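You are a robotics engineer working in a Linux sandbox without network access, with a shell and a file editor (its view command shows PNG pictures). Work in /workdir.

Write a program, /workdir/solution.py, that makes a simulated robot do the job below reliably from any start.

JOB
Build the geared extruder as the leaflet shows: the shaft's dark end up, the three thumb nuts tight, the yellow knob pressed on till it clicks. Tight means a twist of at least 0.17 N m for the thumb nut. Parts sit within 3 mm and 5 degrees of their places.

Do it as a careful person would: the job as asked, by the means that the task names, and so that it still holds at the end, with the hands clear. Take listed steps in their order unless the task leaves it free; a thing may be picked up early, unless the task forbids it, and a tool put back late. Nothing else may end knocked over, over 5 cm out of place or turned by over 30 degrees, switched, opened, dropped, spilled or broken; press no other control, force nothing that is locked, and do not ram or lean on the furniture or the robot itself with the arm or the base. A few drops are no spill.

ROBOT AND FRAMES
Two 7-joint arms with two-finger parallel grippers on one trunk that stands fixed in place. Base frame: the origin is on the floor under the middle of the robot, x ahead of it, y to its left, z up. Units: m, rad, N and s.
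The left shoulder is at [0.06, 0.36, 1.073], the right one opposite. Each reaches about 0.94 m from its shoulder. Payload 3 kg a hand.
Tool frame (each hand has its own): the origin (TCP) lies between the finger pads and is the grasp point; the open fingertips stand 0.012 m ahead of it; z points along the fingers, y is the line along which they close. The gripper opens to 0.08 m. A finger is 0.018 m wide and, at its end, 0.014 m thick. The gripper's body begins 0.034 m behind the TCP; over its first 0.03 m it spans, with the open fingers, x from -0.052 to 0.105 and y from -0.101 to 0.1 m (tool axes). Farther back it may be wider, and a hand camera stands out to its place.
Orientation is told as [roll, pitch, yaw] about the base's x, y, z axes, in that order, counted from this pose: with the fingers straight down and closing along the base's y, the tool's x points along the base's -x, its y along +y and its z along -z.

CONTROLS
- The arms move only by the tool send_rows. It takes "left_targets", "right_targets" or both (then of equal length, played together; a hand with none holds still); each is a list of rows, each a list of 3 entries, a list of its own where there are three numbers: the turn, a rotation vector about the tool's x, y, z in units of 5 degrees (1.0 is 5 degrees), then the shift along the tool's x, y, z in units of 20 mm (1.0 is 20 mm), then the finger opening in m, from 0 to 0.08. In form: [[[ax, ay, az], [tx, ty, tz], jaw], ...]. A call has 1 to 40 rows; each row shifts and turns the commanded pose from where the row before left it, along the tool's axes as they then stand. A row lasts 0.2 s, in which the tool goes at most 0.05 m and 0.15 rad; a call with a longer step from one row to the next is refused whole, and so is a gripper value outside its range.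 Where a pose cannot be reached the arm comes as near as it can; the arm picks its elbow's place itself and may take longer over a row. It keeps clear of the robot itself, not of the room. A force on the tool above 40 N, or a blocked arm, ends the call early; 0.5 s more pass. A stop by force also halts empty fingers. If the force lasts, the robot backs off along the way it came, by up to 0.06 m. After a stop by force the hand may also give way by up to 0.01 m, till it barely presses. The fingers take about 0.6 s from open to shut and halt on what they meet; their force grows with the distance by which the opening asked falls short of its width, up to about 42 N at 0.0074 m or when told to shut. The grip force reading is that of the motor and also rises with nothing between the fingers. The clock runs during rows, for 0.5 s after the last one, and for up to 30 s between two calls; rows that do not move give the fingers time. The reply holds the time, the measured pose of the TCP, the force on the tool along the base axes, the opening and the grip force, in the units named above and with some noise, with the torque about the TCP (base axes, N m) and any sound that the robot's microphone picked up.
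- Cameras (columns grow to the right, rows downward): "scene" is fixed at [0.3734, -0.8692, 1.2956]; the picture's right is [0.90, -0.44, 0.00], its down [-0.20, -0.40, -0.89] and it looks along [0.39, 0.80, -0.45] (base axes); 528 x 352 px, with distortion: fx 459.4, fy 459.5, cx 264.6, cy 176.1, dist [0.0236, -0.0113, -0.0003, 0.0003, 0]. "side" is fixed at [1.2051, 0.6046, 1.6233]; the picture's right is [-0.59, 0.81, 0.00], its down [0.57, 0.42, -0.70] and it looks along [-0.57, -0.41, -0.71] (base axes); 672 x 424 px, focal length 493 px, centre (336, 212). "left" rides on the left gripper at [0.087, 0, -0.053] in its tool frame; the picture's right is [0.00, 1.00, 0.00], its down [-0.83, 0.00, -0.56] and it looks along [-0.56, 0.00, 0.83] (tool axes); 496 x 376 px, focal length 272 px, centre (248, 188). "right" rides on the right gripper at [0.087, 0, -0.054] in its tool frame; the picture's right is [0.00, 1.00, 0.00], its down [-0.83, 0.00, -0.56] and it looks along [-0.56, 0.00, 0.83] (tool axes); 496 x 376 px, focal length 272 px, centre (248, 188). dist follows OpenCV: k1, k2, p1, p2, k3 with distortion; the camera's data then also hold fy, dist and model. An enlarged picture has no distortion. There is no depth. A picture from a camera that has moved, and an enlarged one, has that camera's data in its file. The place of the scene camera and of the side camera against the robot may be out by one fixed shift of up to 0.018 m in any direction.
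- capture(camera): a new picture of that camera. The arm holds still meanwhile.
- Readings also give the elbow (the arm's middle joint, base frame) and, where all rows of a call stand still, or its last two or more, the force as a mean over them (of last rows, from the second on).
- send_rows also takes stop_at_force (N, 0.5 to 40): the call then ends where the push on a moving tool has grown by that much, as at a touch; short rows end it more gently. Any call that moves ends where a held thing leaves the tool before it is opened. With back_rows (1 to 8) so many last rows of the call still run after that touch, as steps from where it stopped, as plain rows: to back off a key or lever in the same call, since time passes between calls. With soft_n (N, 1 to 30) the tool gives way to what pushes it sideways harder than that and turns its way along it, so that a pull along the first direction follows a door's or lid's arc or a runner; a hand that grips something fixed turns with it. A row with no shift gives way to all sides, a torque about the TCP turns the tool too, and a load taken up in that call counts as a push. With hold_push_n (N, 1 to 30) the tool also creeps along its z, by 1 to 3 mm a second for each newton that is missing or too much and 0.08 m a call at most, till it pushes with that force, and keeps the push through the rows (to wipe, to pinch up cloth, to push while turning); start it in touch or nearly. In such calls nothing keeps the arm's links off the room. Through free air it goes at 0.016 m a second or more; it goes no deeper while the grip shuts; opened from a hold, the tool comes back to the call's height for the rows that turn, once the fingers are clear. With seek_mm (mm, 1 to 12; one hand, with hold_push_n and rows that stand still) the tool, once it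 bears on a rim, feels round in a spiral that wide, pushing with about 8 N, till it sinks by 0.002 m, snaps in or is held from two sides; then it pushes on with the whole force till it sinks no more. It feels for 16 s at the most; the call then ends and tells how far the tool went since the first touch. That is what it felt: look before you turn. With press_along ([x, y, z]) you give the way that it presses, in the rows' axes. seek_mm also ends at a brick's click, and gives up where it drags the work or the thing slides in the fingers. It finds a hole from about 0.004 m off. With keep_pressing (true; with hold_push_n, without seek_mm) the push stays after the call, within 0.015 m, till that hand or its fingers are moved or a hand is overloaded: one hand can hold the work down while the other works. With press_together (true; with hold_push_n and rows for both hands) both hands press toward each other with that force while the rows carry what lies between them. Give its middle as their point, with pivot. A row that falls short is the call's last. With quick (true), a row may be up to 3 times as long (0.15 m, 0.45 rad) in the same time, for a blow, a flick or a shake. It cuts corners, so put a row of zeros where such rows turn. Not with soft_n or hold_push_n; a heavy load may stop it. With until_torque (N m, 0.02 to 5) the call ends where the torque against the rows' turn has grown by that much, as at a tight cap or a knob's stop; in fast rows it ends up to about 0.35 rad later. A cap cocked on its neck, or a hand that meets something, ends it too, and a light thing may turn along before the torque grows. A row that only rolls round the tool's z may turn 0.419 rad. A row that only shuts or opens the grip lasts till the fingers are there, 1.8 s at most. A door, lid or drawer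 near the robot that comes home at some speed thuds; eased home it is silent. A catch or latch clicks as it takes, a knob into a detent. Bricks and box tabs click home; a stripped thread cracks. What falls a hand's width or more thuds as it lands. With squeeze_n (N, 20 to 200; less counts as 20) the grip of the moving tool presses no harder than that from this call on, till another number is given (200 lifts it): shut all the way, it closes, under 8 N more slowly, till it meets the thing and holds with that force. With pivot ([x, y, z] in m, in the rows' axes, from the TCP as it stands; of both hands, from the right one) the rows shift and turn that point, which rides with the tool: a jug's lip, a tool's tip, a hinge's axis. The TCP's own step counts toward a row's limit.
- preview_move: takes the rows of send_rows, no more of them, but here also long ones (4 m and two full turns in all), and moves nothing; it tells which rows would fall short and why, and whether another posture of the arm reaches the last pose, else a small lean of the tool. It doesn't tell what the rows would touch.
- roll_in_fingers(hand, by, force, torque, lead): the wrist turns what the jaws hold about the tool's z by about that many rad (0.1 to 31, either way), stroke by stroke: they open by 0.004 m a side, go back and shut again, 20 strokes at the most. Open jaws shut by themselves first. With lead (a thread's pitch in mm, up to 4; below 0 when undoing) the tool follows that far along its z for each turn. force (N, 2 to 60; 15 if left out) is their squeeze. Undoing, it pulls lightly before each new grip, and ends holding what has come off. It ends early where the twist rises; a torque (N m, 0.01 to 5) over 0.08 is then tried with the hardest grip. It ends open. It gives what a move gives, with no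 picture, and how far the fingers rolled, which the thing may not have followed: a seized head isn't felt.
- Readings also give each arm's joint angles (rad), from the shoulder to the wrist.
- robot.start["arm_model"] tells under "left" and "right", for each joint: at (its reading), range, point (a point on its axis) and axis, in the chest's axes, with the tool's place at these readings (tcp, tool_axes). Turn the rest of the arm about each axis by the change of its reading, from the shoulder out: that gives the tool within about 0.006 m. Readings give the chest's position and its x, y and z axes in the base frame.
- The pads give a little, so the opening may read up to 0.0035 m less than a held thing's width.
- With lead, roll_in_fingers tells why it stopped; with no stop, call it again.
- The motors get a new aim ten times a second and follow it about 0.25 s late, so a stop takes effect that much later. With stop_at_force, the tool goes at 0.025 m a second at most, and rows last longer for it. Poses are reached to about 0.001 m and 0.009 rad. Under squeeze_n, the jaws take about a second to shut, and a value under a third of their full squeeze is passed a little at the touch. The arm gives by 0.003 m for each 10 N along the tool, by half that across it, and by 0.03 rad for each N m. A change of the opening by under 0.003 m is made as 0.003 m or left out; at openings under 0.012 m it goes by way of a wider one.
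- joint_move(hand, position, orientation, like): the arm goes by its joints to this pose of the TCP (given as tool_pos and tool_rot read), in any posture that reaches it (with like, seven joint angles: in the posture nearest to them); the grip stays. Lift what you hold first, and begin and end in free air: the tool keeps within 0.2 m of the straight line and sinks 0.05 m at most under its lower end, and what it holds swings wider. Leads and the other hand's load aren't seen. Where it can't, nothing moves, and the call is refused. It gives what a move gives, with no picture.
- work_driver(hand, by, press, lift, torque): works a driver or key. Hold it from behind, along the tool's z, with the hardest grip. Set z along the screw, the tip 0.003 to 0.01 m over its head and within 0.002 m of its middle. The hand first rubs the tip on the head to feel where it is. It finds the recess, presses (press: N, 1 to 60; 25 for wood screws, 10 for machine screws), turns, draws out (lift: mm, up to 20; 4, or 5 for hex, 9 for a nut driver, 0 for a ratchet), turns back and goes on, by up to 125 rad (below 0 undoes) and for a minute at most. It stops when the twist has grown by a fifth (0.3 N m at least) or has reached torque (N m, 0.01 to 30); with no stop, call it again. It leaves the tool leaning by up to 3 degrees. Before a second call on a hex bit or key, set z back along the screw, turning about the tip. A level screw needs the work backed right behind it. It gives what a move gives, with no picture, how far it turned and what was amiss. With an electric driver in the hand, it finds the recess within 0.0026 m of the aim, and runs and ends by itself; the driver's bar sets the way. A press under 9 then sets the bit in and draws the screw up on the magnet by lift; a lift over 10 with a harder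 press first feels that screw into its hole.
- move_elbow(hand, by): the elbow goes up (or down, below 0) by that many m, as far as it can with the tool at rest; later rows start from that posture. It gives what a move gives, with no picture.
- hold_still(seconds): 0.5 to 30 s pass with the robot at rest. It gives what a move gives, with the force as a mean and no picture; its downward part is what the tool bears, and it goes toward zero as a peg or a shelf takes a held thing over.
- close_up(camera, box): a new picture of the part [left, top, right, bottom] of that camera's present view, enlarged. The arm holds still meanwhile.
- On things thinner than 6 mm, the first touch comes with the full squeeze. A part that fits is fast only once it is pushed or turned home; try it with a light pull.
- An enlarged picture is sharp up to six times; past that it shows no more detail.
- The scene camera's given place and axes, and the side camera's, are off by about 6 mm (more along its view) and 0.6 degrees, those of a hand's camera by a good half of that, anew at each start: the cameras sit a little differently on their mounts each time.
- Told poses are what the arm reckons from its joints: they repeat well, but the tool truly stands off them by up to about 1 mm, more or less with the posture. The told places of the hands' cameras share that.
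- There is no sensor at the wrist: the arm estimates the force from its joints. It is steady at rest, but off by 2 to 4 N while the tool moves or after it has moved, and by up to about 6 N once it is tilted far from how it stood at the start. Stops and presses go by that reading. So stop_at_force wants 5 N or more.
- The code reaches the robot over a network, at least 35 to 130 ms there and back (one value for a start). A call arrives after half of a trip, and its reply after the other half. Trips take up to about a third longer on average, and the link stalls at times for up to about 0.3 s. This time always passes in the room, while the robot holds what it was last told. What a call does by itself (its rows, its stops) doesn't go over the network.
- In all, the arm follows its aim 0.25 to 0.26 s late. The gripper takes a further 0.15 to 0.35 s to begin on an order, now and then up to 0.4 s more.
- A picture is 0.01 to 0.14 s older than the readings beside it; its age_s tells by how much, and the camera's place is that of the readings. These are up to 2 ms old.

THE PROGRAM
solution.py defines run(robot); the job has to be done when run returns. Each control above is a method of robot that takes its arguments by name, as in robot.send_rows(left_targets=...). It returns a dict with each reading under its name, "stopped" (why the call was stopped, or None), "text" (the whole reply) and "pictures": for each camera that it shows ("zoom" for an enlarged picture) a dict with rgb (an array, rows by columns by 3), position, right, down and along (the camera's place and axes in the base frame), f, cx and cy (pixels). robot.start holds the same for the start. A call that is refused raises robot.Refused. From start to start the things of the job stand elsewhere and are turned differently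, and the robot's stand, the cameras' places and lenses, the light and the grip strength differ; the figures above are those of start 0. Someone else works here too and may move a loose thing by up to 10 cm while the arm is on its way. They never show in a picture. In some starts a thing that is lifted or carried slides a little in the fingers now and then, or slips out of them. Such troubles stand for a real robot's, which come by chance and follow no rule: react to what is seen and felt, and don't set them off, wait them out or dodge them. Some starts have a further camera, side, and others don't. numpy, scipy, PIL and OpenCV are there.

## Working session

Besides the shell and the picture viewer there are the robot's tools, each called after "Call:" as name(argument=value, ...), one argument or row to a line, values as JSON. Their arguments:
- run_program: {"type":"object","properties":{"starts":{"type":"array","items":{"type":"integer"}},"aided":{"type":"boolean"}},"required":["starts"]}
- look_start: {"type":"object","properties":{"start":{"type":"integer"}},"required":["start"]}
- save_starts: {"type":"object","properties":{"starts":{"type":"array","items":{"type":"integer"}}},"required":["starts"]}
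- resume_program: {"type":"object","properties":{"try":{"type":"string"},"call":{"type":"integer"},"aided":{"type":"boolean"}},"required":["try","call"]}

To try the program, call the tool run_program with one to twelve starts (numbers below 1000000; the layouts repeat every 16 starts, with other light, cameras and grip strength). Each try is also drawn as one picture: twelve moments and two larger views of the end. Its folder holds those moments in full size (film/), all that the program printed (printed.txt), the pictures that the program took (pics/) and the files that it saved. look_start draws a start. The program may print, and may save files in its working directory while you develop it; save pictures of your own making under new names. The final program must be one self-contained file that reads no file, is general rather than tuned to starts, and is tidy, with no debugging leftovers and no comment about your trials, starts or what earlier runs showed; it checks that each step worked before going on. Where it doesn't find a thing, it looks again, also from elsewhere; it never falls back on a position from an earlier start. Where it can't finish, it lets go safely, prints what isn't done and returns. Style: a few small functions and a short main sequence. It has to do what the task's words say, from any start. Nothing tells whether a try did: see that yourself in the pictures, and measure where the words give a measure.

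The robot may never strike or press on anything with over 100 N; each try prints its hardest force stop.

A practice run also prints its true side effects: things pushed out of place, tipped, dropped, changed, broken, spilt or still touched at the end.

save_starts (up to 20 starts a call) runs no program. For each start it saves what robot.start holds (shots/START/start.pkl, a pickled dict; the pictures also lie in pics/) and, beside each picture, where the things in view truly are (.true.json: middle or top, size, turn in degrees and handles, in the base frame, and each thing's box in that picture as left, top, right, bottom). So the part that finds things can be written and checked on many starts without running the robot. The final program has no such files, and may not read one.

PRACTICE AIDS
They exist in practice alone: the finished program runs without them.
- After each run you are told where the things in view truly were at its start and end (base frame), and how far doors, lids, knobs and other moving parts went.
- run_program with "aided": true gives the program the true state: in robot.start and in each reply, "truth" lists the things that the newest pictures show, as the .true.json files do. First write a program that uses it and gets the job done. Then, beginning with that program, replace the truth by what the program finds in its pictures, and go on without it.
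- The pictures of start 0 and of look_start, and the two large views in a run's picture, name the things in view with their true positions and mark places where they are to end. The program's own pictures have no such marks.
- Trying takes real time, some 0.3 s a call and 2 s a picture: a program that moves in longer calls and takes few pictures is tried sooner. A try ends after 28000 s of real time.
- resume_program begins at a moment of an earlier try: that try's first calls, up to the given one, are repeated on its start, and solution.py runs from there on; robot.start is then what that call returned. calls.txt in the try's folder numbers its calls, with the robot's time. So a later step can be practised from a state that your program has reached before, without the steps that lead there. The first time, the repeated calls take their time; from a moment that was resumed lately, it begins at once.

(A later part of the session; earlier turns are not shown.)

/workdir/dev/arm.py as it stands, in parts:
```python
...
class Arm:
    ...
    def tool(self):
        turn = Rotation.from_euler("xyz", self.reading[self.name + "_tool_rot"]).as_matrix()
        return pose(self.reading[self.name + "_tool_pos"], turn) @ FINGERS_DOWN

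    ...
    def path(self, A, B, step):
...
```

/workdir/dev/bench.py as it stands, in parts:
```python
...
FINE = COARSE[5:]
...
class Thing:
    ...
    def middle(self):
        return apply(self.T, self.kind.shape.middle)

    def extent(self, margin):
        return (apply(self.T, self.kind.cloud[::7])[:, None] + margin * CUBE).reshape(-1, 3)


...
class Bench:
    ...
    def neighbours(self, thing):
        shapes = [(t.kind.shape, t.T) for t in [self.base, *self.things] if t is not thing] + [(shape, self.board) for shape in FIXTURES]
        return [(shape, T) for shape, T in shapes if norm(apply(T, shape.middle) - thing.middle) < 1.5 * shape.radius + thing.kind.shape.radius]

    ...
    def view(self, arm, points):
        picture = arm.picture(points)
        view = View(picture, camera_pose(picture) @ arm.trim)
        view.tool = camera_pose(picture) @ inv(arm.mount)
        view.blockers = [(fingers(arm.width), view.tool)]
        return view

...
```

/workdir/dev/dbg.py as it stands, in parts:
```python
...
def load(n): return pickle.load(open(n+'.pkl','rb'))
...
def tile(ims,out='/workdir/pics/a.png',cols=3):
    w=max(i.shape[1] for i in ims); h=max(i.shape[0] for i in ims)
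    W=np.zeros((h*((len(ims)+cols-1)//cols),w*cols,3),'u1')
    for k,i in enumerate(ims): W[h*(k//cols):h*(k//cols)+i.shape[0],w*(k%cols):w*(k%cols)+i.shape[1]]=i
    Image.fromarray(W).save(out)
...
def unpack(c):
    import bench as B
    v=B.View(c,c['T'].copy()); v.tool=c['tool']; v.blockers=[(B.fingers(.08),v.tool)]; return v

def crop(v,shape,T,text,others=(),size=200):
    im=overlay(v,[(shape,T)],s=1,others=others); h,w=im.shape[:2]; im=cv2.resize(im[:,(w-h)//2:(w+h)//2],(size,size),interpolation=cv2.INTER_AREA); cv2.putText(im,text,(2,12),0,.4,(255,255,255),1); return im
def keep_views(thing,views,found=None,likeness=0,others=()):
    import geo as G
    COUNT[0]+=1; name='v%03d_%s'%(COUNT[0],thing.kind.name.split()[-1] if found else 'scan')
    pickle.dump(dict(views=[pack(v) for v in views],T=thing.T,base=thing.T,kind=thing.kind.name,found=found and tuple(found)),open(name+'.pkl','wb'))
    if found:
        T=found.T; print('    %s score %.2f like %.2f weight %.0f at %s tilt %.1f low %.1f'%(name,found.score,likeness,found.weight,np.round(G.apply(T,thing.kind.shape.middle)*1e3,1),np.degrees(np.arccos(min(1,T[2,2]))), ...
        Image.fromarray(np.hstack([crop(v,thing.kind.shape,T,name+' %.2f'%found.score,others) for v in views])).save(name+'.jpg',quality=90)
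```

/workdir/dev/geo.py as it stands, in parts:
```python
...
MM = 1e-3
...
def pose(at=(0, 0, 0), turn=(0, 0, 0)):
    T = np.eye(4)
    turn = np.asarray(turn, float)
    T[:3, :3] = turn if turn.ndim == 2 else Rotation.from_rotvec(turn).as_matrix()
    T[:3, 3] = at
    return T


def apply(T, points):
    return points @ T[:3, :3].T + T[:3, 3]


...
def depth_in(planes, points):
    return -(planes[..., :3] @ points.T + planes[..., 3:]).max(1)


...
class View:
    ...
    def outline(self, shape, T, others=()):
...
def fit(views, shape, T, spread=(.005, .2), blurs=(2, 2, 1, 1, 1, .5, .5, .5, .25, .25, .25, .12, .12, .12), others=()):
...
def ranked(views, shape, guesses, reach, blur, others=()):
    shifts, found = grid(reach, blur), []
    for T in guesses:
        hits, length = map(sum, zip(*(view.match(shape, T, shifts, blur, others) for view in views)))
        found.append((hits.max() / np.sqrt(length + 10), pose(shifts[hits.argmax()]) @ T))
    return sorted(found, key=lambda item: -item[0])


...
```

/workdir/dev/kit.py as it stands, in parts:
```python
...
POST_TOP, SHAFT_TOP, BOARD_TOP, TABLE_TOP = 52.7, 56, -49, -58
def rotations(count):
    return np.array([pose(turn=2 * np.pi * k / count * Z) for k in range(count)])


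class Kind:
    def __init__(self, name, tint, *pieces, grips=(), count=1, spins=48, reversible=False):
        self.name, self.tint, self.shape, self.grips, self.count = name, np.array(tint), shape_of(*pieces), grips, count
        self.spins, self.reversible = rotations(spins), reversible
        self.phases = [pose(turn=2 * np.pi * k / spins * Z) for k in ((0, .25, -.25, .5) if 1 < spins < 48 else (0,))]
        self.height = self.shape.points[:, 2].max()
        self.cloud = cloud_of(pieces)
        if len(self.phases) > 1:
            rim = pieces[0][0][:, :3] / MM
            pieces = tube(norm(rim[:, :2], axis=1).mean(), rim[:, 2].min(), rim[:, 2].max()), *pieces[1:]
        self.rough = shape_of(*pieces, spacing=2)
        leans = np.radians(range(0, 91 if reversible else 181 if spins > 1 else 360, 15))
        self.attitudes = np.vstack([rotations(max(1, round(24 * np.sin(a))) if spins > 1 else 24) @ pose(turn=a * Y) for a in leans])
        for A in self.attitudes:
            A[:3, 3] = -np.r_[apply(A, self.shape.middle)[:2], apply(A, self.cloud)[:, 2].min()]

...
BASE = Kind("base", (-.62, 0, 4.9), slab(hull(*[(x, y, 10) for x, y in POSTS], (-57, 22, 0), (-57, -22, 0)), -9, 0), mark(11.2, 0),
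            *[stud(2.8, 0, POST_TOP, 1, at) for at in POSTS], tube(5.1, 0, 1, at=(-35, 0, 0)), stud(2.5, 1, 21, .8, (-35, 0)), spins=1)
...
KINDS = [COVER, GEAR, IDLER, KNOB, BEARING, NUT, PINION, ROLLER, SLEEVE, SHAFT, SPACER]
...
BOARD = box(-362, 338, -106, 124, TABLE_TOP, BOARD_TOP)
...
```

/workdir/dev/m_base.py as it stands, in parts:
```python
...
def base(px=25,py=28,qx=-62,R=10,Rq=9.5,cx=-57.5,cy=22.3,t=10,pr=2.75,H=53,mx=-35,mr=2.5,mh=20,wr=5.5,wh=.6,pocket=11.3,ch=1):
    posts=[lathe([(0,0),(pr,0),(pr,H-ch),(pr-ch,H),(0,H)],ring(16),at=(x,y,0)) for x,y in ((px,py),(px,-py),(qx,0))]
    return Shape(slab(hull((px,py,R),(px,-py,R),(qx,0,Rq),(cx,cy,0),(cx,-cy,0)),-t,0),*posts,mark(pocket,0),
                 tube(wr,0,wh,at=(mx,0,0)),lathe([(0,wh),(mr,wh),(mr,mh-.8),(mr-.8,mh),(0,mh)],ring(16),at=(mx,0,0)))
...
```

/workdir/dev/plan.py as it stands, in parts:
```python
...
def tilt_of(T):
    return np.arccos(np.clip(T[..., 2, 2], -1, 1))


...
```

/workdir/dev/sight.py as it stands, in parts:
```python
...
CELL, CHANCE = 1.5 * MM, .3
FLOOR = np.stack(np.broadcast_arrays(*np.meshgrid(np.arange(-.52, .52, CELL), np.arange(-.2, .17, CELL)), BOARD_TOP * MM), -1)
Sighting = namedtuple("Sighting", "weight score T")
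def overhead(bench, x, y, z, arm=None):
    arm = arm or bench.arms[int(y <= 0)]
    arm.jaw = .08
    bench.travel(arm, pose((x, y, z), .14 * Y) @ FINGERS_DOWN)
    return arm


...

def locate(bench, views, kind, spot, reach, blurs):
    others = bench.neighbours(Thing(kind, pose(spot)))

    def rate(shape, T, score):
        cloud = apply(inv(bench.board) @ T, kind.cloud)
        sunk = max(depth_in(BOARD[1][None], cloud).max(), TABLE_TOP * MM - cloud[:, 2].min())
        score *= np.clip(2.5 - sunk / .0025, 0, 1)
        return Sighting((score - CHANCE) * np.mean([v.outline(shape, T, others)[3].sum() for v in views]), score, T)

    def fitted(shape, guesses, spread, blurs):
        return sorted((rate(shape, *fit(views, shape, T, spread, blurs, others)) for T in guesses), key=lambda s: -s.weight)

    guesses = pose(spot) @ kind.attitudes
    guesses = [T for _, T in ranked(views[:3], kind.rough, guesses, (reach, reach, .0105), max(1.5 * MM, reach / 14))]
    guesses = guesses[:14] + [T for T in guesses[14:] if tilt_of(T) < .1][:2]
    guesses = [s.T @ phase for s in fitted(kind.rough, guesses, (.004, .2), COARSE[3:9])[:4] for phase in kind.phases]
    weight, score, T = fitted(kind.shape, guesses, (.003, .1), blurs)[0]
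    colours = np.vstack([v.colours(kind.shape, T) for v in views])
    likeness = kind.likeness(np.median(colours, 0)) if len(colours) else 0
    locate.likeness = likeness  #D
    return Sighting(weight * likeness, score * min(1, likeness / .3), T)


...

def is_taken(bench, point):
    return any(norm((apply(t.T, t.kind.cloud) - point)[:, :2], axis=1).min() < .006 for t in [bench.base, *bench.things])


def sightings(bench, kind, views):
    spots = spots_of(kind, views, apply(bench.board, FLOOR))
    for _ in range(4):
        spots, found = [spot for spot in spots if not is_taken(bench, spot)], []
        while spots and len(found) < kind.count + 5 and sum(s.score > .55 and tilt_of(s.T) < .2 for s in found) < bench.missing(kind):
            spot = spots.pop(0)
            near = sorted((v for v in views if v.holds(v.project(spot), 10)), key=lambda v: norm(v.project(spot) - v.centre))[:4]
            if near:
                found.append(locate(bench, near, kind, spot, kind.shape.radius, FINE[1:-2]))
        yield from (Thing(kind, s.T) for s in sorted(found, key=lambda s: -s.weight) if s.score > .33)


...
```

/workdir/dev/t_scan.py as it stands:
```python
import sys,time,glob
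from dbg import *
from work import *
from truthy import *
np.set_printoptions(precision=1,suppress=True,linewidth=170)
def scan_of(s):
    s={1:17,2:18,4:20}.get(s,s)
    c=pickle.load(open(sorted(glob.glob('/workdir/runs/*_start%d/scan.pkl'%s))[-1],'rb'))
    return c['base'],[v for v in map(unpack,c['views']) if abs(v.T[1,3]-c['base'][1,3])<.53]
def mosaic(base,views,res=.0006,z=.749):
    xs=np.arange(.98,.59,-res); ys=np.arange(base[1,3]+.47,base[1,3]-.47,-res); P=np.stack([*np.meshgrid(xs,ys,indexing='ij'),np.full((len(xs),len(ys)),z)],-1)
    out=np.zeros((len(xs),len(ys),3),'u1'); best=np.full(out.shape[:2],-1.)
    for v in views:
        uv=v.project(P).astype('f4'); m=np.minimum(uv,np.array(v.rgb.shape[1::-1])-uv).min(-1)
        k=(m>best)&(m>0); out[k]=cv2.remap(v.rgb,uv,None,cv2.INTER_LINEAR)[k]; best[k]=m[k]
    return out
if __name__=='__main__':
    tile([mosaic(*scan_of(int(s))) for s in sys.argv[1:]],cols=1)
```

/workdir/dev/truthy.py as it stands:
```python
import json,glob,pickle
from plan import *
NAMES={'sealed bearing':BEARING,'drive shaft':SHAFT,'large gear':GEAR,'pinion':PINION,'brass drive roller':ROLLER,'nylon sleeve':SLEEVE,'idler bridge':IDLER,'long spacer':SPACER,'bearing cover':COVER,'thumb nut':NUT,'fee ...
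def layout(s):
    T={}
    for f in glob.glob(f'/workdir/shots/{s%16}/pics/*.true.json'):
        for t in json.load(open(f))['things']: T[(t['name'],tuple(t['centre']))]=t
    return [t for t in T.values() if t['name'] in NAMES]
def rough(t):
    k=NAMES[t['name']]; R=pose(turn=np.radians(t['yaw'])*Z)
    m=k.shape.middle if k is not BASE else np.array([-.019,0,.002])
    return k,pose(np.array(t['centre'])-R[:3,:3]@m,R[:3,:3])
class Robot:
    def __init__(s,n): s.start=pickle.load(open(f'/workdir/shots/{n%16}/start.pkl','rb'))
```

Call:
run_program(
  starts=[32,33,35,37,38,45,46,47],
)

```text
start 32: the program ran to its end; ended at 411 s after 217 calls; force stops 0; side effects: none; picture: runs/030_start32/film.png
truly, at the start (base frame, m): sealed bearing middle [0.745, 0.125, 0.758], turned -90.0 degrees; sealed bearing middle [0.745, 0.185, 0.758], turned -90.0 degrees; sealed bearing middle [0.745, 0.245, 0.758], turned -90.0 degrees; drive shaft middle [0.745, 0.305, 0.78], turned -90.0 degrees; large gear middle [0.815, 0.242, 0.76], turned -76.0 degrees; pinion middle [0.707, 0.194, 0.758], turned 47.0 degrees; brass drive roller middle [0.804, 0.343, 0.754], turned 28.0 degrees; nylon sleeve middle [0.855, 0.295, 0.759], turned -90.0 degrees; idler bridge middle [0.811, 0.099, 0.767], turned 77.0 degrees; long spacer middle [0.728, -0.172, 0.767], turned -161.0 degrees; bearing cover middle [0.835, -0.224, 0.763], turned -90.0 degrees; thumb nut middle [0.679, -0.359, 0.747], turned -39.0 degrees; thumb nut middle [0.815, -0.346, 0.756], turned 158.0 degrees; thumb nut middle [0.934, -0.41, 0.747], turned -14.0 degrees; feed knob middle [0.681, -0.118, 0.751], turned 52.0 degrees; extruder base middle [0.795, 0.004, 0.8], turned -90.0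 degrees
truly, at the end (base frame, m): sealed bearing middle [0.745, 0.125, 0.758], turned -90.0 degrees; sealed bearing middle [0.745, 0.185, 0.758], turned -90.0 degrees; sealed bearing middle [0.745, 0.245, 0.758], turned -90.0 degrees; drive shaft middle [0.745, 0.305, 0.78], turned -90.0 degrees; large gear middle [0.815, 0.242, 0.76], turned -76.0 degrees; pinion middle [0.707, 0.194, 0.758], turned 47.0 degrees; brass drive roller middle [0.804, 0.343, 0.754], turned 28.0 degrees; nylon sleeve middle [0.855, 0.295, 0.759], turned -90.0 degrees; idler bridge middle [0.811, 0.099, 0.767], turned 77.0 degrees; long spacer middle [0.728, -0.172, 0.767], turned -161.0 degrees; bearing cover middle [0.835, -0.224, 0.763], turned -90.0 degrees; thumb nut middle [0.679, -0.359, 0.747], turned -39.0 degrees; thumb nut middle [0.815, -0.346, 0.756], turned 158.0 degrees; thumb nut middle [0.934, -0.41, 0.747], turned -14.0 degrees; feed knob middle [0.681, -0.118, 0.751], turned 52.0 degrees; extruder base middle [0.795, 0.004, 0.8], turned -90.0 degrees

start 33: the program ran to its end; ended at 326 s after 165 calls; force stops 0; side effects: none; picture: runs/030_start33/film.png
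truly, at the start (base frame, m): sealed bearing middle [0.745, 0.025, 0.758], turned -90.0 degrees; sealed bearing middle [0.745, 0.085, 0.758], turned -90.0 degrees; sealed bearing middle [0.745, 0.145, 0.758], turned -90.0 degrees; drive shaft middle [0.745, 0.205, 0.78], turned -90.0 degrees; large gear middle [0.845, 0.13, 0.76], turned -141.0 degrees; pinion middle [0.715, -0.016, 0.758], turned -158.0 degrees; brass drive roller middle [0.658, 0.186, 0.746], turned 81.0 degrees; nylon sleeve middle [0.855, 0.195, 0.759], turned -90.0 degrees; idler bridge middle [0.668, -0.242, 0.752], turned 0.0 degrees; long spacer middle [0.704, -0.071, 0.767], turned 148.0 degrees; bearing cover middle [0.835, -0.324, 0.763], turned -90.0 degrees; thumb nut middle [0.747, -0.5, 0.747], turned -145.0 degrees; thumb nut middle [0.918, -0.392, 0.756], turned -128.0 degrees; thumb nut middle [0.656, -0.392, 0.747], turned -95.0 degrees; feed knob middle [0.693, -0.142, 0.757], turned -79.0 degrees; extruder base middle [0.795, -0.096, 0.8], turned -90.0 degrees
truly, at the end (base frame, m): sealed bearing middle [0.745, 0.025, 0.758], turned -90.0 degrees; sealed bearing middle [0.745, 0.085, 0.758], turned -90.0 degrees; sealed bearing middle [0.745, 0.145, 0.758], turned -90.0 degrees; drive shaft middle [0.745, 0.205, 0.78], turned -90.0 degrees; large gear middle [0.845, 0.13, 0.76], turned -141.0 degrees; pinion middle [0.715, -0.016, 0.758], turned -158.0 degrees; brass drive roller middle [0.658, 0.186, 0.746], turned 81.0 degrees; nylon sleeve middle [0.855, 0.195, 0.759], turned -90.0 degrees; idler bridge middle [0.668, -0.242, 0.752], turned 0.0 degrees; long spacer middle [0.704, -0.071, 0.767], turned 148.0 degrees; bearing cover middle [0.835, -0.324, 0.763],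 turned -90.0 degrees; thumb nut middle [0.747, -0.5, 0.747], turned -145.0 degrees; thumb nut middle [0.918, -0.392, 0.756], turned -128.0 degrees; thumb nut middle [0.656, -0.392, 0.747], turned -95.0 degrees; feed knob middle [0.693, -0.142, 0.757], turned -79.0 degrees; extruder base middle [0.795, -0.096, 0.8], turned -90.0 degrees

start 35: the program ran to its end; ended at 415 s after 208 calls; force stops 0; side effects: none; picture: runs/030_start35/film.png
truly, at the start (base frame, m): sealed bearing middle [0.745, 0.225, 0.758], turned -90.0 degrees; sealed bearing middle [0.745, 0.285, 0.758], turned -90.0 degrees; sealed bearing middle [0.745, 0.345, 0.758], turned -90.0 degrees; drive shaft middle [0.745, 0.405, 0.78], turned -90.0 degrees; large gear middle [0.841, 0.268, 0.757], turned -105.0 degrees; pinion middle [0.81, 0.207, 0.758], turned -94.0 degrees; brass drive roller middle [0.693, 0.402, 0.754], turned 39.0 degrees; nylon sleeve middle [0.855, 0.395, 0.759], turned -90.0 degrees; idler bridge middle [0.687, -0.023, 0.756], turned -53.0 degrees; long spacer middle [0.704, 0.08, 0.767], turned -12.0 degrees; bearing cover middle [0.835, -0.124, 0.763], turned -90.0 degrees; thumb nut middle [0.676, -0.302, 0.747], turned 175.0 degrees; thumb nut middle [0.743, -0.292, 0.747], turned 70.0 degrees; thumb nut middle [0.862, -0.247, 0.756], turned -176.0 degrees; feed knob middle [0.709, -0.121, 0.757], turned -71.0 degrees
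truly, at the end (base frame, m): sealed bearing middle [0.745, 0.225, 0.758], turned -90.0 degrees; sealed bearing middle [0.745, 0.285, 0.758], turned -90.0 degrees; sealed bearing middle [0.745, 0.345, 0.758], turned -90.0 degrees; drive shaft middle [0.745, 0.405, 0.78], turned -90.0 degrees; large gear middle [0.841, 0.268, 0.757], turned -105.0 degrees; pinion middle [0.81, 0.207, 0.758], turned -94.0 degrees; brass drive roller middle [0.693, 0.402, 0.754], turned 39.0 degrees; nylon sleeve middle [0.855, 0.395, 0.759], turned -90.0 degrees; idler bridge middle [0.687, -0.023, 0.756], turned -53.0 degrees; long spacer middle [0.704, 0.08, 0.767], turned -12.0 degrees; bearing cover middle [0.835, -0.124, 0.763], turned -90.0 degrees; thumb nut middle [0.676, -0.302, 0.747], turned 175.0 degrees; thumb nut middle [0.743, -0.292, 0.747], turned 70.0 degrees; thumb nut middle [0.862, -0.247, 0.756], turned -176.0 degrees; feed knob middle [0.709, -0.121, 0.757], turned -71.0 degrees; extruder base middle [0.795, 0.104, 0.8], turned -90.0 degrees

start 37: the program ran to its end; ended at 374 s after 171 calls; force stops 0; side effects: none; picture: runs/030_start37/film.png
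truly, at the start (base frame, m): sealed bearing middle [0.745, 0.125, 0.758], turned -90.0 degrees; sealed bearing middle [0.745, 0.185, 0.758], turned -90.0 degrees; sealed bearing middle [0.745, 0.245, 0.758], turned -90.0 degrees; drive shaft middle [0.745, 0.305, 0.78], turned -90.0 degrees; large gear middle [0.82, 0.21, 0.763], turned -90.0 degrees; pinion middle [0.661, -0.081, 0.749], turned -96.0 degrees; brass drive roller middle [0.631, 0.354, 0.746], turned 149.0 degrees; nylon sleeve middle [0.855, 0.295, 0.759], turned -90.0 degrees; idler bridge middle [0.694, 0.009, 0.756], turned -84.0 degrees; long spacer middle [0.792, -0.123, 0.767], turned -28.0 degrees; bearing cover middle [0.835, -0.224, 0.763], turned -90.0 degrees; thumb nut middle [0.895, -0.365, 0.749], turned 153.0 degrees; thumb nut middle [0.706, -0.276, 0.756], turned -5.0 degrees; thumb nut middle [0.773, -0.399, 0.747], turned 153.0 degrees; feed knob middle [0.75, -0.223, 0.757], turned -177.0 degrees; extruder base middle [0.795, 0.004, 0.8], turned -90.0 degrees
truly, at the end (base frame, m): sealed bearing middle [0.745, 0.125, 0.758], turned -90.0 degrees; sealed bearing middle [0.745, 0.185, 0.758], turned -90.0 degrees; sealed bearing middle [0.745, 0.245, 0.758], turned -90.0 degrees; drive shaft middle [0.745, 0.305, 0.78], turned -90.0 degrees; large gear middle [0.82, 0.21, 0.763], turned -90.0 degrees; pinion middle [0.661, -0.081, 0.749], turned -96.0 degrees; brass drive roller middle [0.631, 0.354, 0.746], turned 149.0 degrees; nylon sleeve middle [0.855, 0.295, 0.759], turned -90.0 degrees; idler bridge middle [0.694, 0.009, 0.756], turned -84.0 degrees; long spacer middle [0.792, -0.123, 0.767], turned -28.0 degrees; bearing cover middle [0.835, -0.224, 0.763], turned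 -90.0 degrees; thumb nut middle [0.895, -0.365, 0.749], turned 153.0 degrees; thumb nut middle [0.706, -0.276, 0.756], turned -5.0 degrees; thumb nut middle [0.773, -0.399, 0.747], turned 153.0 degrees; feed knob middle [0.75, -0.223, 0.757], turned -177.0 degrees; extruder base middle [0.795, 0.004, 0.8], turned -90.0 degrees

start 38: the program ran to its end; ended at 453 s after 232 calls; force stops 0; side effects: none; picture: runs/030_start38/film.png
truly, at the start (base frame, m): sealed bearing middle [0.745, 0.125, 0.758], turned -90.0 degrees; sealed bearing middle [0.745, 0.185, 0.758], turned -90.0 degrees; sealed bearing middle [0.745, 0.245, 0.758], turned -90.0 degrees; drive shaft middle [0.745, 0.305, 0.78], turned -90.0 degrees; large gear middle [0.85, 0.241, 0.757], turned -172.0 degrees; pinion middle [0.698, 0.111, 0.758], turned 34.0 degrees; brass drive roller middle [0.756, 0.278, 0.754], turned -79.0 degrees; nylon sleeve middle [0.855, 0.295, 0.759], turned -90.0 degrees; idler bridge middle [0.669, 0.023, 0.754], turned 19.0 degrees; long spacer middle [0.662, -0.197, 0.746], turned 97.0 degrees; bearing cover middle [0.835, -0.224, 0.763], turned -90.0 degrees; thumb nut middle [0.682, -0.293, 0.751], turned 64.0 degrees; thumb nut middle [0.765, -0.297, 0.756], turned 87.0 degrees; thumb nut middle [0.743, -0.362, 0.751], turned 55.0 degrees; feed knob middle [0.697, -0.176, 0.757], turned -156.0 degrees; extruder base middle [0.795, 0.004, 0.8], turned -90.0 degrees
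truly, at the end (base frame, m): sealed bearing middle [0.745, 0.125, 0.758], turned -90.0 degrees; sealed bearing middle [0.745, 0.185, 0.758], turned -90.0 degrees; sealed bearing middle [0.745, 0.245, 0.758], turned -90.0 degrees; drive shaft middle [0.745, 0.305, 0.78], turned -90.0 degrees; large gear middle [0.85, 0.241, 0.757], turned -172.0 degrees; pinion middle [0.698, 0.111, 0.758], turned 34.0 degrees; brass drive roller middle [0.756, 0.278, 0.754], turned -79.0 degrees; nylon sleeve middle [0.855, 0.295, 0.759], turned -90.0 degrees; idler bridge middle [0.669, 0.023, 0.754], turned 19.0 degrees; long spacer middle [0.662, -0.197, 0.746], turned 97.0 degrees; bearing cover middle [0.835, -0.224, 0.763], turned -90.0 degrees; thumb nut middle [0.682, -0.293, 0.751], turned 64.0 degrees; thumb nut middle [0.765, -0.297, 0.756], turned 87.0 degrees; thumb nut middle [0.743, -0.362, 0.751], turned 55.0 degrees; feed knob middle [0.697, -0.176, 0.757], turned -156.0 degrees; extruder base middle [0.795, 0.004, 0.8], turned -90.0 degrees

start 45: the program ran to its end; ended at 444 s after 237 calls; force stops 0; side effects: none; picture: runs/030_start45/film.png
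truly, at the start (base frame, m): sealed bearing middle [0.745, 0.175, 0.758], turned -90.0 degrees; sealed bearing middle [0.745, 0.235, 0.758], turned -90.0 degrees; sealed bearing middle [0.745, 0.295, 0.758], turned -90.0 degrees; drive shaft middle [0.745, 0.355, 0.78], turned -90.0 degrees; large gear middle [0.825, 0.22, 0.757], turned -166.0 degrees; pinion middle [0.658, 0.04, 0.749], turned -114.0 degrees; brass drive roller middle [0.656, 0.308, 0.746], turned -36.0 degrees; nylon sleeve middle [0.855, 0.345, 0.759], turned -90.0 degrees; idler bridge middle [0.698, -0.033, 0.767], turned -170.0 degrees; long spacer middle [0.701, -0.149, 0.767], turned -69.0 degrees; bearing cover middle [0.835, -0.174, 0.763], turned -90.0 degrees; thumb nut middle [0.923, -0.318, 0.75], turned 11.0 degrees; thumb nut middle [0.763, -0.258, 0.756], turned -160.0 degrees; thumb nut middle [0.929, -0.255, 0.749], turned -30.0 degrees; feed knob middle [0.704, -0.21, 0.757], turned 12.0 degrees
truly, at the end (base frame, m): sealed bearing middle [0.745, 0.175, 0.758], turned -90.0 degrees; sealed bearing middle [0.745, 0.235, 0.758], turned -90.0 degrees; sealed bearing middle [0.745, 0.295, 0.758], turned -90.0 degrees; drive shaft middle [0.745, 0.355, 0.78], turned -90.0 degrees; large gear middle [0.825, 0.22, 0.757], turned -166.0 degrees; pinion middle [0.658, 0.04, 0.749], turned -114.0 degrees; brass drive roller middle [0.656, 0.308, 0.746], turned -36.0 degrees; nylon sleeve middle [0.855, 0.345, 0.759], turned -90.0 degrees; idler bridge middle [0.698, -0.033, 0.767], turned -170.0 degrees; long spacer middle [0.701, -0.149, 0.767], turned -69.0 degrees; bearing cover middle [0.835, -0.174, 0.763], turned -90.0 degrees; thumb nut middle [0.923, -0.318, 0.75],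 turned 11.0 degrees; thumb nut middle [0.763, -0.258, 0.756], turned -160.0 degrees; thumb nut middle [0.929, -0.255, 0.749], turned -30.0 degrees; feed knob middle [0.704, -0.21, 0.757], turned 12.0 degrees; extruder base middle [0.795, 0.054, 0.8], turned -90.0 degrees

start 46: the program ran to its end; ended at 326 s after 157 calls; force stops 0; side effects: none; picture: runs/030_start46/film.png
truly, at the start (base frame, m): sealed bearing middle [0.745, 0.125, 0.758], turned -90.0 degrees; sealed bearing middle [0.745, 0.185, 0.758], turned -90.0 degrees; sealed bearing middle [0.745, 0.245, 0.758], turned -90.0 degrees; drive shaft middle [0.745, 0.305, 0.78], turned -90.0 degrees; large gear middle [0.807, 0.172, 0.757], turned -172.0 degrees; pinion middle [0.692, 0.01, 0.758], turned -38.0 degrees; brass drive roller middle [0.855, 0.396, 0.746], turned -30.0 degrees; nylon sleeve middle [0.855, 0.295, 0.759], turned -90.0 degrees; idler bridge middle [0.785, -0.12, 0.767], turned -90.0 degrees; long spacer middle [0.762, -0.165, 0.767], turned -30.0 degrees; bearing cover middle [0.835, -0.224, 0.763], turned -90.0 degrees; thumb nut middle [0.707, -0.351, 0.756], turned 162.0 degrees; thumb nut middle [0.656, -0.293, 0.747], turned -118.0 degrees; thumb nut middle [0.927, -0.378, 0.747], turned -26.0 degrees; feed knob middle [0.673, -0.069, 0.751], turned 165.0 degrees; extruder base middle [0.795, 0.004, 0.8], turned -90.0 degrees
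truly, at the end (base frame, m): sealed bearing middle [0.745, 0.125, 0.758], turned -90.0 degrees; sealed bearing middle [0.745, 0.185, 0.758], turned -90.0 degrees; sealed bearing middle [0.745, 0.245, 0.758], turned -90.0 degrees; drive shaft middle [0.745, 0.305, 0.78], turned -90.0 degrees; large gear middle [0.807, 0.172, 0.757], turned -172.0 degrees; pinion middle [0.692, 0.01, 0.758], turned -38.0 degrees; brass drive roller middle [0.855, 0.396, 0.746], turned -30.0 degrees; nylon sleeve middle [0.855, 0.295, 0.759], turned -90.0 degrees; idler bridge middle [0.785, -0.12, 0.767], turned -90.0 degrees; long spacer middle [0.762, -0.165, 0.767], turned -30.0 degrees; bearing cover middle [0.835, -0.224, 0.763], turned -90.0 degrees; thumb nut middle [0.707, -0.351, 0.756], turned 162.0 degrees; thumb nut middle [0.656, -0.293, 0.747], turned -118.0 degrees; thumb nut middle [0.927, -0.378, 0.747], turned -26.0 degrees; feed knob middle [0.673, -0.069, 0.751], turned 165.0 degrees; extruder base middle [0.795, 0.004, 0.8], turned -90.0 degrees

start 47: the program ran to its end; ended at 335 s after 163 calls; force stops 0; side effects: none; picture: runs/030_start47/film.png
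truly, at the start (base frame, m): sealed bearing middle [0.745, 0.025, 0.758], turned -90.0 degrees; sealed bearing middle [0.745, 0.085, 0.758], turned -90.0 degrees; sealed bearing middle [0.745, 0.145, 0.758], turned -90.0 degrees; drive shaft middle [0.745, 0.205, 0.78], turned -90.0 degrees; large gear middle [0.691, -0.114, 0.757], turned -29.0 degrees; pinion middle [0.694, 0.008, 0.758], turned -115.0 degrees; brass drive roller middle [0.759, 0.313, 0.746], turned 65.0 degrees; nylon sleeve middle [0.855, 0.195, 0.759], turned -90.0 degrees; idler bridge middle [0.698, -0.338, 0.767], turned 10.0 degrees; long spacer middle [0.67, -0.215, 0.746], turned 94.0 degrees; bearing cover middle [0.835, -0.324, 0.763], turned -90.0 degrees; thumb nut middle [0.795, -0.447, 0.756], turned 178.0 degrees; thumb nut middle [0.703, -0.464, 0.749], turned 85.0 degrees; thumb nut middle [0.656, -0.441, 0.747], turned -114.0 degrees; feed knob middle [0.754, -0.282, 0.758], turned 55.0 degrees; extruder base middle [0.795, -0.096, 0.8], turned -90.0 degrees
truly, at the end (base frame, m): sealed bearing middle [0.745, 0.025, 0.758], turned -90.0 degrees; sealed bearing middle [0.745, 0.085, 0.758], turned -90.0 degrees; sealed bearing middle [0.745, 0.145, 0.758], turned -90.0 degrees; drive shaft middle [0.745, 0.205, 0.78], turned -90.0 degrees; large gear middle [0.691, -0.114, 0.757], turned -29.0 degrees; pinion middle [0.694, 0.008, 0.758], turned -115.0 degrees; brass drive roller middle [0.759, 0.313, 0.746], turned 65.0 degrees; nylon sleeve middle [0.855, 0.195, 0.759], turned -90.0 degrees; idler bridge middle [0.698, -0.338, 0.767], turned 10.0 degrees; long spacer middle [0.67, -0.215, 0.746], turned 94.0 degrees; bearing cover middle [0.835, -0.324, 0.763],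 turned -90.0 degrees; thumb nut middle [0.795, -0.447, 0.756], turned 178.0 degrees; thumb nut middle [0.703, -0.464, 0.749], turned 85.0 degrees; thumb nut middle [0.656, -0.441, 0.747], turned -114.0 degrees; feed knob middle [0.754, -0.282, 0.758], turned 55.0 degrees; extruder base middle [0.795, -0.096, 0.8], turned -90.0 degrees
```

```bash
cd /workdir/dev; cat > t_log.py <<'E'
import sys,re,glob,pickle
from truthy import *
for d in sys.argv[1:]:
    s=int(d.split('start')[1]); L=layout(s); txt=open('/workdir/runs/%s/log.txt'%d).read(); o=[]
    for m in re.finditer(r'v(\d+)_(\w+) score (\S+) like (\S+) weight (\S+) at \[(.*?)\] tilt (\S+) low (\S+)',txt):
        p=np.array(m[6].split(),float)/1e3; c=[t for t in L if NAMES[t['name']].name.split()[-1]==m[2]]; t=min(c,key=lambda t:norm(t['centre']-p)); d_=norm(t['centre']-p)/MM
        dt=float(m[7])-t['tilt']; bad=d_>9
        o.append('%s%s %s'%('!' if bad else '',m[2][:3],m[3][1:])+('' if bad or abs(dt)<3 else '(#%s t%s/%d)'%(m[1],m[7],t['tilt']))+('(#%s)'%m[1] if bad and float(m[3])>.4 else ''))
    print(s,' '.join(o),'|',txt.splitlines()[-3],txt.splitlines()[0],txt.splitlines()[-1][:12])
E
python t_log.py $(cd ../runs; ls -d 030_*)
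```

```text
32 cov .75 gea .63 bri .71 kno .73 bea .05 bea .08(#018 t3.2/0) bea .03 !bea .00 !bea .00 !bea .10 !bea .21 nut .61 nut .59 nut .68 pin .54 rol .55 !sle .22 !sle .34 sle .38(#031 t16.0/0) !sle .34 !sle .11 !sle .15 !sle .15 !sle .35 sha .76 spa .62 | missing ['bearing', 'nylon sleeve'] 22:46:44 22:59:12 164
33 cov .88 gea .64 bri .64 kno .73 bea .07 bea .32 bea .08 !bea .00 !bea .00 !bea .12 nut .64 nut .63 nut .56 pin .63 rol .59 sle .52 sha .81 spa .61 | missing ['bearing'] 22:46:21 22:58:25 172
35 cov .80 gea .57 bri .63 kno .70 bea .28 bea .17 bea .08 !bea .00 nut .57 nut .50 nut .56 pin .59 rol .57 sle .42 !sle .20 !sle .31 !sle .32 !sle .30 !sle .16 !sle .08 !sle .06 !sle .20 !sle .10 sha .70 spa .56 | missing ['bearing', 'nylon sleeve'] 22:46:20 23:00:01 201
37 cov .81 gea .66 bri .66 kno .63 bea .02 bea .02 bea .04 !bea .00 !bea .00 nut .62 nut .58 nut .65 pin .19(#025 t26.7/104) rol .48 !sle .36 sle .52 sha .78 !spa .20 spa .55 | missing ['bearing', 'pinion'] 22:46:43 23:00:27 226
38 cov .86 gea .67 bri .70 kno .68 bea .13 bea .05 bea .08 !bea .00 !bea .15 nut .47 nut .55 nut .59 pin .64 rol .59 !sle .29 !sle .29 !sle .30 !sle .32 !sle .17 sle .48 sha .72 !spa .33 !spa .36 !spa .22 !spa .13 !spa .37 !spa .15 !spa .53(#040) | missing ['bearing'] 22:46:43 23:00:49 207
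45 cov .91 gea .62 bri .74 kno .74 bea .09 bea .07 bea .14 !bea .00 nut .53 nut .62 nut .56 pin .19(#024 t21.9/106) !pin .01 rol .52 !sle .24 sle .43(#028 t3.4/0) !sle .17 !sle .24 !sle .39 !sle .17 !sle .43(#033) !sle .42(#034) !sle .12 !sle .15 !sle .04 !sle .00 !sle .38 !sle .28 sha .72 spa .61 | missing ['bearing', 'pinion', 'nylon sleeve'] 22:46:44 23:00:32 201
46 cov .86 gea .62 bri .71 kno .54 bea .05 bea .05 bea .07 !bea .10 !bea .00 nut .60 nut .57 nut .63 pin .64 rol .57 sle .51 sha .70 spa .66 | missing ['bearing'] 22:46:20 22:57:31 152
47 cov .78 gea .54 bri .60 kno .63 bea .10 bea .06 bea .12 nut .58 nut .53 nut .48 pin .58 rol .49 sle .46 sha .73 !spa .24 !spa .00 !spa .17 spa .58 | missing ['bearing'] 22:46:21 22:58:19 163
```

```bash
cd /workdir/runs; grep "v0.*bearing" 030_start46/log.txt | head -3; grep pinion 030_start37/log.txt 030_start45/log.txt; python - <<'E'
import glob
from PIL import Image
import numpy as np
fs=['030_start46/v017_bearing.jpg','030_start32/v031_sleeve.jpg','030_start37/v025_pinion.jpg','030_start45/v024_pinion.jpg','030_start38/v040_spacer.jpg','030_start45/v033_sleeve.jpg']
ims=[np.array(Image.open(f)) for f in fs]
Image.fromarray(np.vstack([np.hstack(ims[i:i+2]) for i in (0,2,4)])).save('/workdir/pics/a.png')
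E
```

```text
    v017_bearing score 0.05 like 0.02 weight 2 at [744.4 125.3 758.3] tilt 1.5 low 14.5
    v018_bearing score 0.05 like 0.03 weight 2 at [744.7 185.3 757.6] tilt 1.5 low 13.8
    v019_bearing score 0.07 like 0.03 weight 3 at [744.5 245.3 758. ] tilt 0.9 low 14.3
030_start37/log.txt:    v025_pinion score 0.19 like 0.69 weight -17 at [657.6 -80.4 746.8] tilt 26.7 low -4.6
030_start37/log.txt:missing ['bearing', 'pinion']
030_start45/log.txt:    v024_pinion score 0.19 like 0.85 weight -24 at [657.2  40.  749. ] tilt 21.9 low -2.6
030_start45/log.txt:    v025_pinion score 0.01 like 0.02 weight -1 at [971.9 474.2 767.7] tilt 135.6 low 16.5
030_start45/log.txt:missing ['bearing', 'pinion', 'nylon sleeve']
```

View /workdir/pics/a.png

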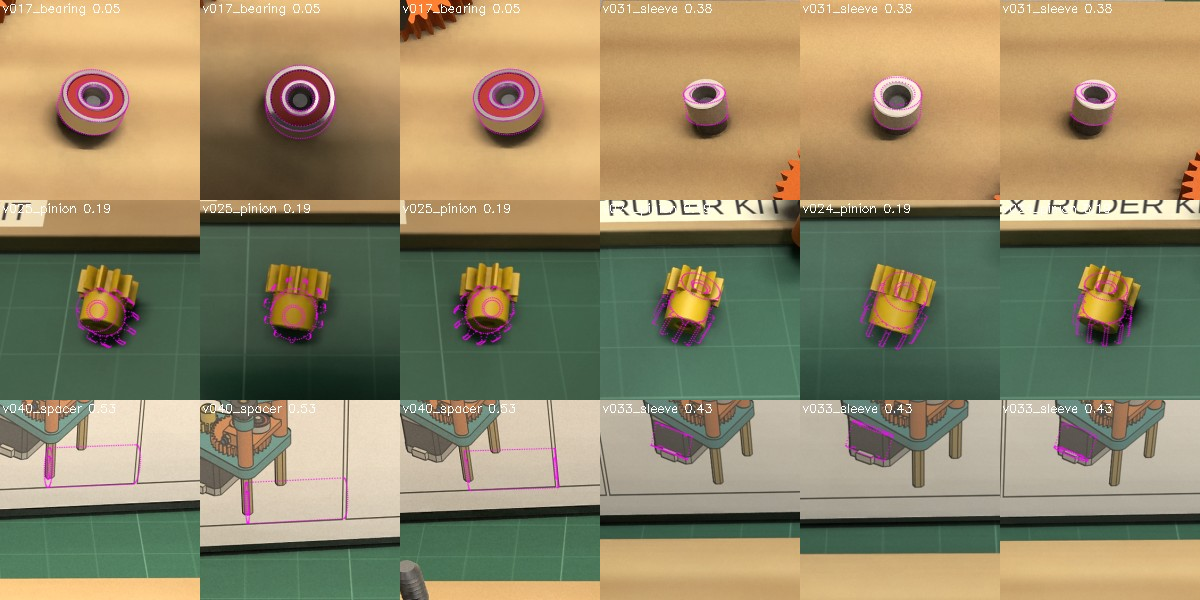

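```bash
cd /workdir/dev; cat > t_insp.py <<'E'
from t_scan import *
import sight,collections
K={k.name:k for k in KINDS}
def cases(pat,names):
    for f in sorted(glob.glob('/workdir/runs/%s/v*.pkl'%pat)):
        n=f[:-4].split('_')[-1]
        if n=='scan' or (n not in names and 'all' not in names): continue
        c=pickle.load(open(f,'rb')); s=int(f.split('start')[1].split('/')[0]); kind=K[c['kind']]
        b=Bench(Robot(s)); b.base=Thing(BASE,pickle.load(open(os.path.dirname(f)+'/ck_0.pkl','rb'))['base']); thing=Thing(kind,c['T'])
        t=min((t for t in layout(s) if NAMES[t['name']] is kind),key=lambda t:norm(t['centre']-thing.middle))
        if (inv(b.base.T)@pose(thing.middle))[1,3]>.15: continue
        yield s,f.split('/')[-1][:4],b,thing,[unpack(v) for v in c['views']],t if norm(t['centre']-thing.middle)<.011 else None
if __name__=='__main__':
    R=collections.defaultdict(list); C=collections.defaultdict(list); ims=[]; W=collections.Counter()
    for s,name,b,thing,views,t in cases(sys.argv[1],sys.argv[2].split(',')):
        kind=thing.kind; t0=time.time(); f=examine(b,thing,views); W[kind.name]+=time.time()-t0; tilt=np.degrees(tilt_of(f.T))
        if t:
            err=abs(tilt-t['tilt']); err=min(err,abs(180-tilt-t['tilt'])) if kind.reversible else err
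            R[kind.name].append('%.2f'%f.score+('(%d %s t%.0f/%d)'%(s,name,tilt,t['tilt']) if err>2.5 else ''))
            C[kind.name].append(np.vstack([v.colours(kind.shape,f.T) for v in views]).mean(0)@np.array([[1,0,0],[-1,1,1],[0,-1,0]]))
        else: R[kind.name].append('!%.2f'%f.score)
        if (t and (err>2.5 or f.score<.45)) or (not t and f.score>.4): ims.append(np.hstack([crop(v,kind.shape,f.T,'%d %s %.2f'%(s,name,f.score),size=170) for v in views[:2]]))
    np.set_printoptions(precision=2)
    for k in R: print(k,'%.0fs'%(W[k]/len(R[k])),' '.join(sorted(R[k])),'\n    tint',np.min(C[k],0),np.max(C[k],0))
    if ims: tile(ims,cols=4)
E
python - <<'E'
s=open('sight.py').read()
i=s.index('def locate('); j=s.index('def is_taken(')
s=s[:i]+'''def locate(bench, views, kind, spot, reach):
    others = bench.neighbours(Thing(kind, pose(spot)))

    def sighting(T, lean, blurs, bonus=1):
        T, score = fit(views, kind.shape, T, (.003, .003, .003, lean, lean, .1), blurs, others)
        cloud = apply(inv(bench.board) @ T, kind.cloud)
        sunk = max(depth_in(BOARD[1][None], cloud).max(), TABLE_TOP * MM - cloud[:, 2].min())
        score *= np.clip(2.5 - sunk / .0025, 0, 1)
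        return Sighting(bonus * (score - CHANCE) * np.mean([v.outline(kind.shape, T, others)[3].sum() for v in views]), score, T)

    rough = ranked(views[:3], kind.rough, pose(spot) @ kind.attitudes, (reach, reach, .0105), max(1.5 * MM, reach / 14))
    rough = [T for _, T in rough[:14]] + [T for _, T in rough[14:] if tilt_of(T) < .1][:2]
    phased = [ranked(views[:3], kind.shape, T @ kind.phases, (.002, .002, .002), .6 * MM)[0] for T in rough]
    guesses = [T for _, T in sorted(phased, key=lambda found: -found[0])]
    found = [sighting(T, .15, FINE[1:7]) for T in guesses[:6]] + [sighting(T, .001, FINE[1:7], 1.15) for T in guesses if tilt_of(T) < .1][:2]
    weight, score, T = max(found, key=lambda s: s.weight)
    colours = np.vstack([v.colours(kind.shape, T) for v in views])
    likeness = kind.likeness(colours.mean(0)) if len(colours) else 0
    locate.likeness = likeness  #D
    return Sighting(weight * likeness, score * min(1, likeness / .2), T)


def examine(bench, thing, views):
    spot = np.r_[thing.middle[:2], max(apply(thing.T, thing.kind.cloud)[:, 2].min(), bench.base.T[2, 3] + BOARD_TOP * MM)]
    return locate(bench, views, thing.kind, spot, .009)


def inspect(bench, thing):
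    x, y, _ = thing.middle
    arm, x = bench.arms[int(y <= 0)], min(x, .8)
    stands = [(x - .1, y - .07), (x, y), (x - .1, y + .07)]
    views = [bench.view(overhead(bench, *stand, bench.base.T[2, 3] + .12, arm), thing.extent(.016))
             for stand in stands[::1 if arm.tool[1, 3] < y else -1]]
    found = examine(bench, thing, views)
    keep_views(thing, views, found, locate.likeness, bench.neighbours(thing))  #D
    thing.T = found.T
    return found.score > .45


'''+s[j:]
s=s.replace("locate(bench, near, kind, spot, kind.shape.radius, FINE[1:-2])","locate(bench, near, kind, spot, kind.shape.radius)").replace("np.arange(-.2, .17, CELL)","np.arange(-.2, .152, CELL)")
open('sight.py','w').write(s)
s=open('kit.py').read()
s=s.replace("self.phases = [pose(turn=2 * np.pi * k / spins * Z) for k in ((0, .25, -.25, .5) if 1 < spins < 48 else (0,))]","self.phases = rotations(4 * spins)[:4 if 1 < spins < 48 else 1]")
open('kit.py','w').write(s)
E
(python t_insp.py '030_*' pinion,sleeve,spacer,roller,shaft > /tmp/p1.txt &  python t_insp.py '030_start3[58]' nut,bearing,knob,gear > /tmp/p2.txt; wait); cat /tmp/p1.txt /tmp/p2.txt
```

```text
pinion 1s 0.43(45 v024 t56/106) 0.46(37 v025 t78/104) 0.80 0.81 0.81 0.83 0.84 0.85 
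    tint [0.14 0.86 4.4 ] [0.24 0.97 4.78]
brass roller 0s 0.78 0.80 0.82 0.83 0.84 0.85 0.85 0.86 
    tint [0.16 0.63 4.17] [0.34 0.82 4.54]
nylon sleeve 0s !0.00 !0.06 !0.16 !0.21 !0.27 !0.30 !0.31 !0.32 !0.32 !0.36 !0.38 !0.39 !0.43 !0.46 !0.46 !0.46 !0.47 !0.48 !0.49 !0.49 !0.50 !0.51 !0.53 !0.54 !0.55 !0.56 !0.56 !0.57 !0.60 !0.63 0.71 0.73 0.75 0.76 0.76 0.77 0.78 0.79 
    tint [0.06 0.11 4.69] [0.11 0.15 4.84]
shaft 1s 0.85 0.85 0.85 0.86 0.87 0.87 0.88 0.88 
    tint [0.08 0.14 4.16] [0.13 0.18 4.36]
long spacer 1s !0.26 !0.28 !0.34 !0.37 !0.38 !0.38 !0.41 !0.42 0.65 0.70 0.75 0.75 0.77 0.78 0.81 
    tint [-0.02  0.06  4.46] [0.17 0.26 4.71]
large gear 2s 0.77 0.82 
    tint [0.59 0.58 4.44] [0.64 0.62 4.57]
knob 1s 0.82 0.83 
    tint [0.17 0.92 4.89] [0.19 0.92 4.91]
bearing 1s !0.02 !0.04 !0.35 0.83 0.84 0.84 0.85 0.86 0.86 
    tint [0.33 0.11 4.34] [0.38 0.13 4.5 ]
thumb nut 1s 0.59(38 v024 t121/58) 0.70 0.77 0.78 0.78 0.80 
    tint [0.01 0.03 3.78] [0.09 0.15 4.06]
```

```bash
cd /workdir/dev; cat > t_dbg.py <<'E'
from t_insp import *
for pat,n,v in (('030_start37','pinion','v025'),('030_start45','pinion','v024'),('030_start38','nut','v024')):
  for s,name,b,thing,views,t in cases(pat,[n]):
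    if name!=v: continue
    kind=thing.kind; ref=min((T for k,T,_,_ in pickle.load(open('/tmp/ref%d.pkl'%(s%16),'rb')) if k==kind.name),key=lambda T:norm(T[:3,3]-thing.middle))
    ref,sc=max((fit(views,kind.shape,ref@p,(.003,.2),FINE[:7]) for p in kind.phases),key=lambda f:f[1])
    print(s,n,'ref score %.2f tilt %.0f'%(sc,np.degrees(tilt_of(ref))),apply(ref,kind.shape.middle)-thing.middle, 'low',apply(ref,kind.cloud)[:,2].min())
    spot=np.r_[thing.middle[:2],.749]
    for shape,blur in ((kind.rough,1.5),(kind.rough,1),(kind.rough,.7),(kind.shape,1.5),(kind.shape,1),(kind.shape,.7)):
        t0=time.time(); r=ranked(views,shape,pose(spot)@kind.attitudes,(.009,.009,.0105),blur*MM)
        a=[np.degrees(np.arccos(np.clip(T[:3,2]@ref[:3,2],-1,1))) for _,T in r]; j=int(np.argmax(np.array(a)<14))
        print('   ','rough' if shape is kind.rough else 'full',blur,'rank',j,'%.2f vs %.2f'%(r[j][0],r[0][0]),'d',(apply(r[j][1],kind.shape.middle)-apply(ref,kind.shape.middle))/MM,'%.1fs'%(time.time()-t0))
E
python t_dbg.py
```

```text
37 pinion ref score 0.79 tilt 107 [ 0. -0.  0.] low 0.7401122675861903
    rough 1.5 rank 16 9.51 vs 10.86 d [ 1.   0.2 -1.7] 0.4s
    rough 1 rank 1 9.98 vs 11.14 d [-1.5 -0.8  1.8] 0.7s
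    rough 0.7 rank 1 10.46 vs 10.55 d [-0.5  0.2  0.4] 1.3s
    full 1.5 rank 0 9.45 vs 9.45 d [-0.5  0.2  4.2] 0.7s
    full 1 rank 0 10.72 vs 10.72 d [-0.5  0.2  3.2] 1.1s
    full 0.7 rank 0 11.49 vs 11.49 d [ 0.2  0.2 -1.7] 1.9s
45 pinion ref score 0.81 tilt 108 [ 0. -0.  0.] low 0.740224991055973
    rough 1.5 rank 48 8.48 vs 11.90 d [-0.1  0.6 -2. ] 0.4s
    rough 1 rank 2 9.55 vs 11.25 d [-0.1 -1.4 -1.5] 0.7s
    rough 0.7 rank 2 9.72 vs 10.59 d [-1.5 -0.8  1.5] 1.3s
    full 1.5 rank 4 8.25 vs 8.86 d [-0.1  0.6 -0.5] 0.7s
    full 1 rank 1 10.00 vs 10.56 d [-0.1 -0.4 -1.5] 1.1s
    full 0.7 rank 0 10.92 vs 10.92 d [-0.8 -0.1  0.1] 1.9s
38 nut ref score 0.78 tilt 58 [ 0. -0. -0.] low 0.7395697830691321
    rough 1.5 rank 17 14.57 vs 16.16 d [-3.4 -1.1  0.7] 0.4s
    rough 1 rank 0 14.54 vs 14.54 d [-0.4 -0.6 -0.4] 0.7s
    rough 0.7 rank 0 13.84 vs 13.84 d [-0.4 -0.3 -0.9] 1.3s
    full 1.5 rank 12 13.12 vs 14.79 d [-3.4 -1.1  0.7] 0.6s
    full 1 rank 0 13.83 vs 13.83 d [-0.4 -0.6 -0.4] 1.0s
    full 0.7 rank 0 13.96 vs 13.96 d [-0.4 -0.3 -0.9] 1.7s
```

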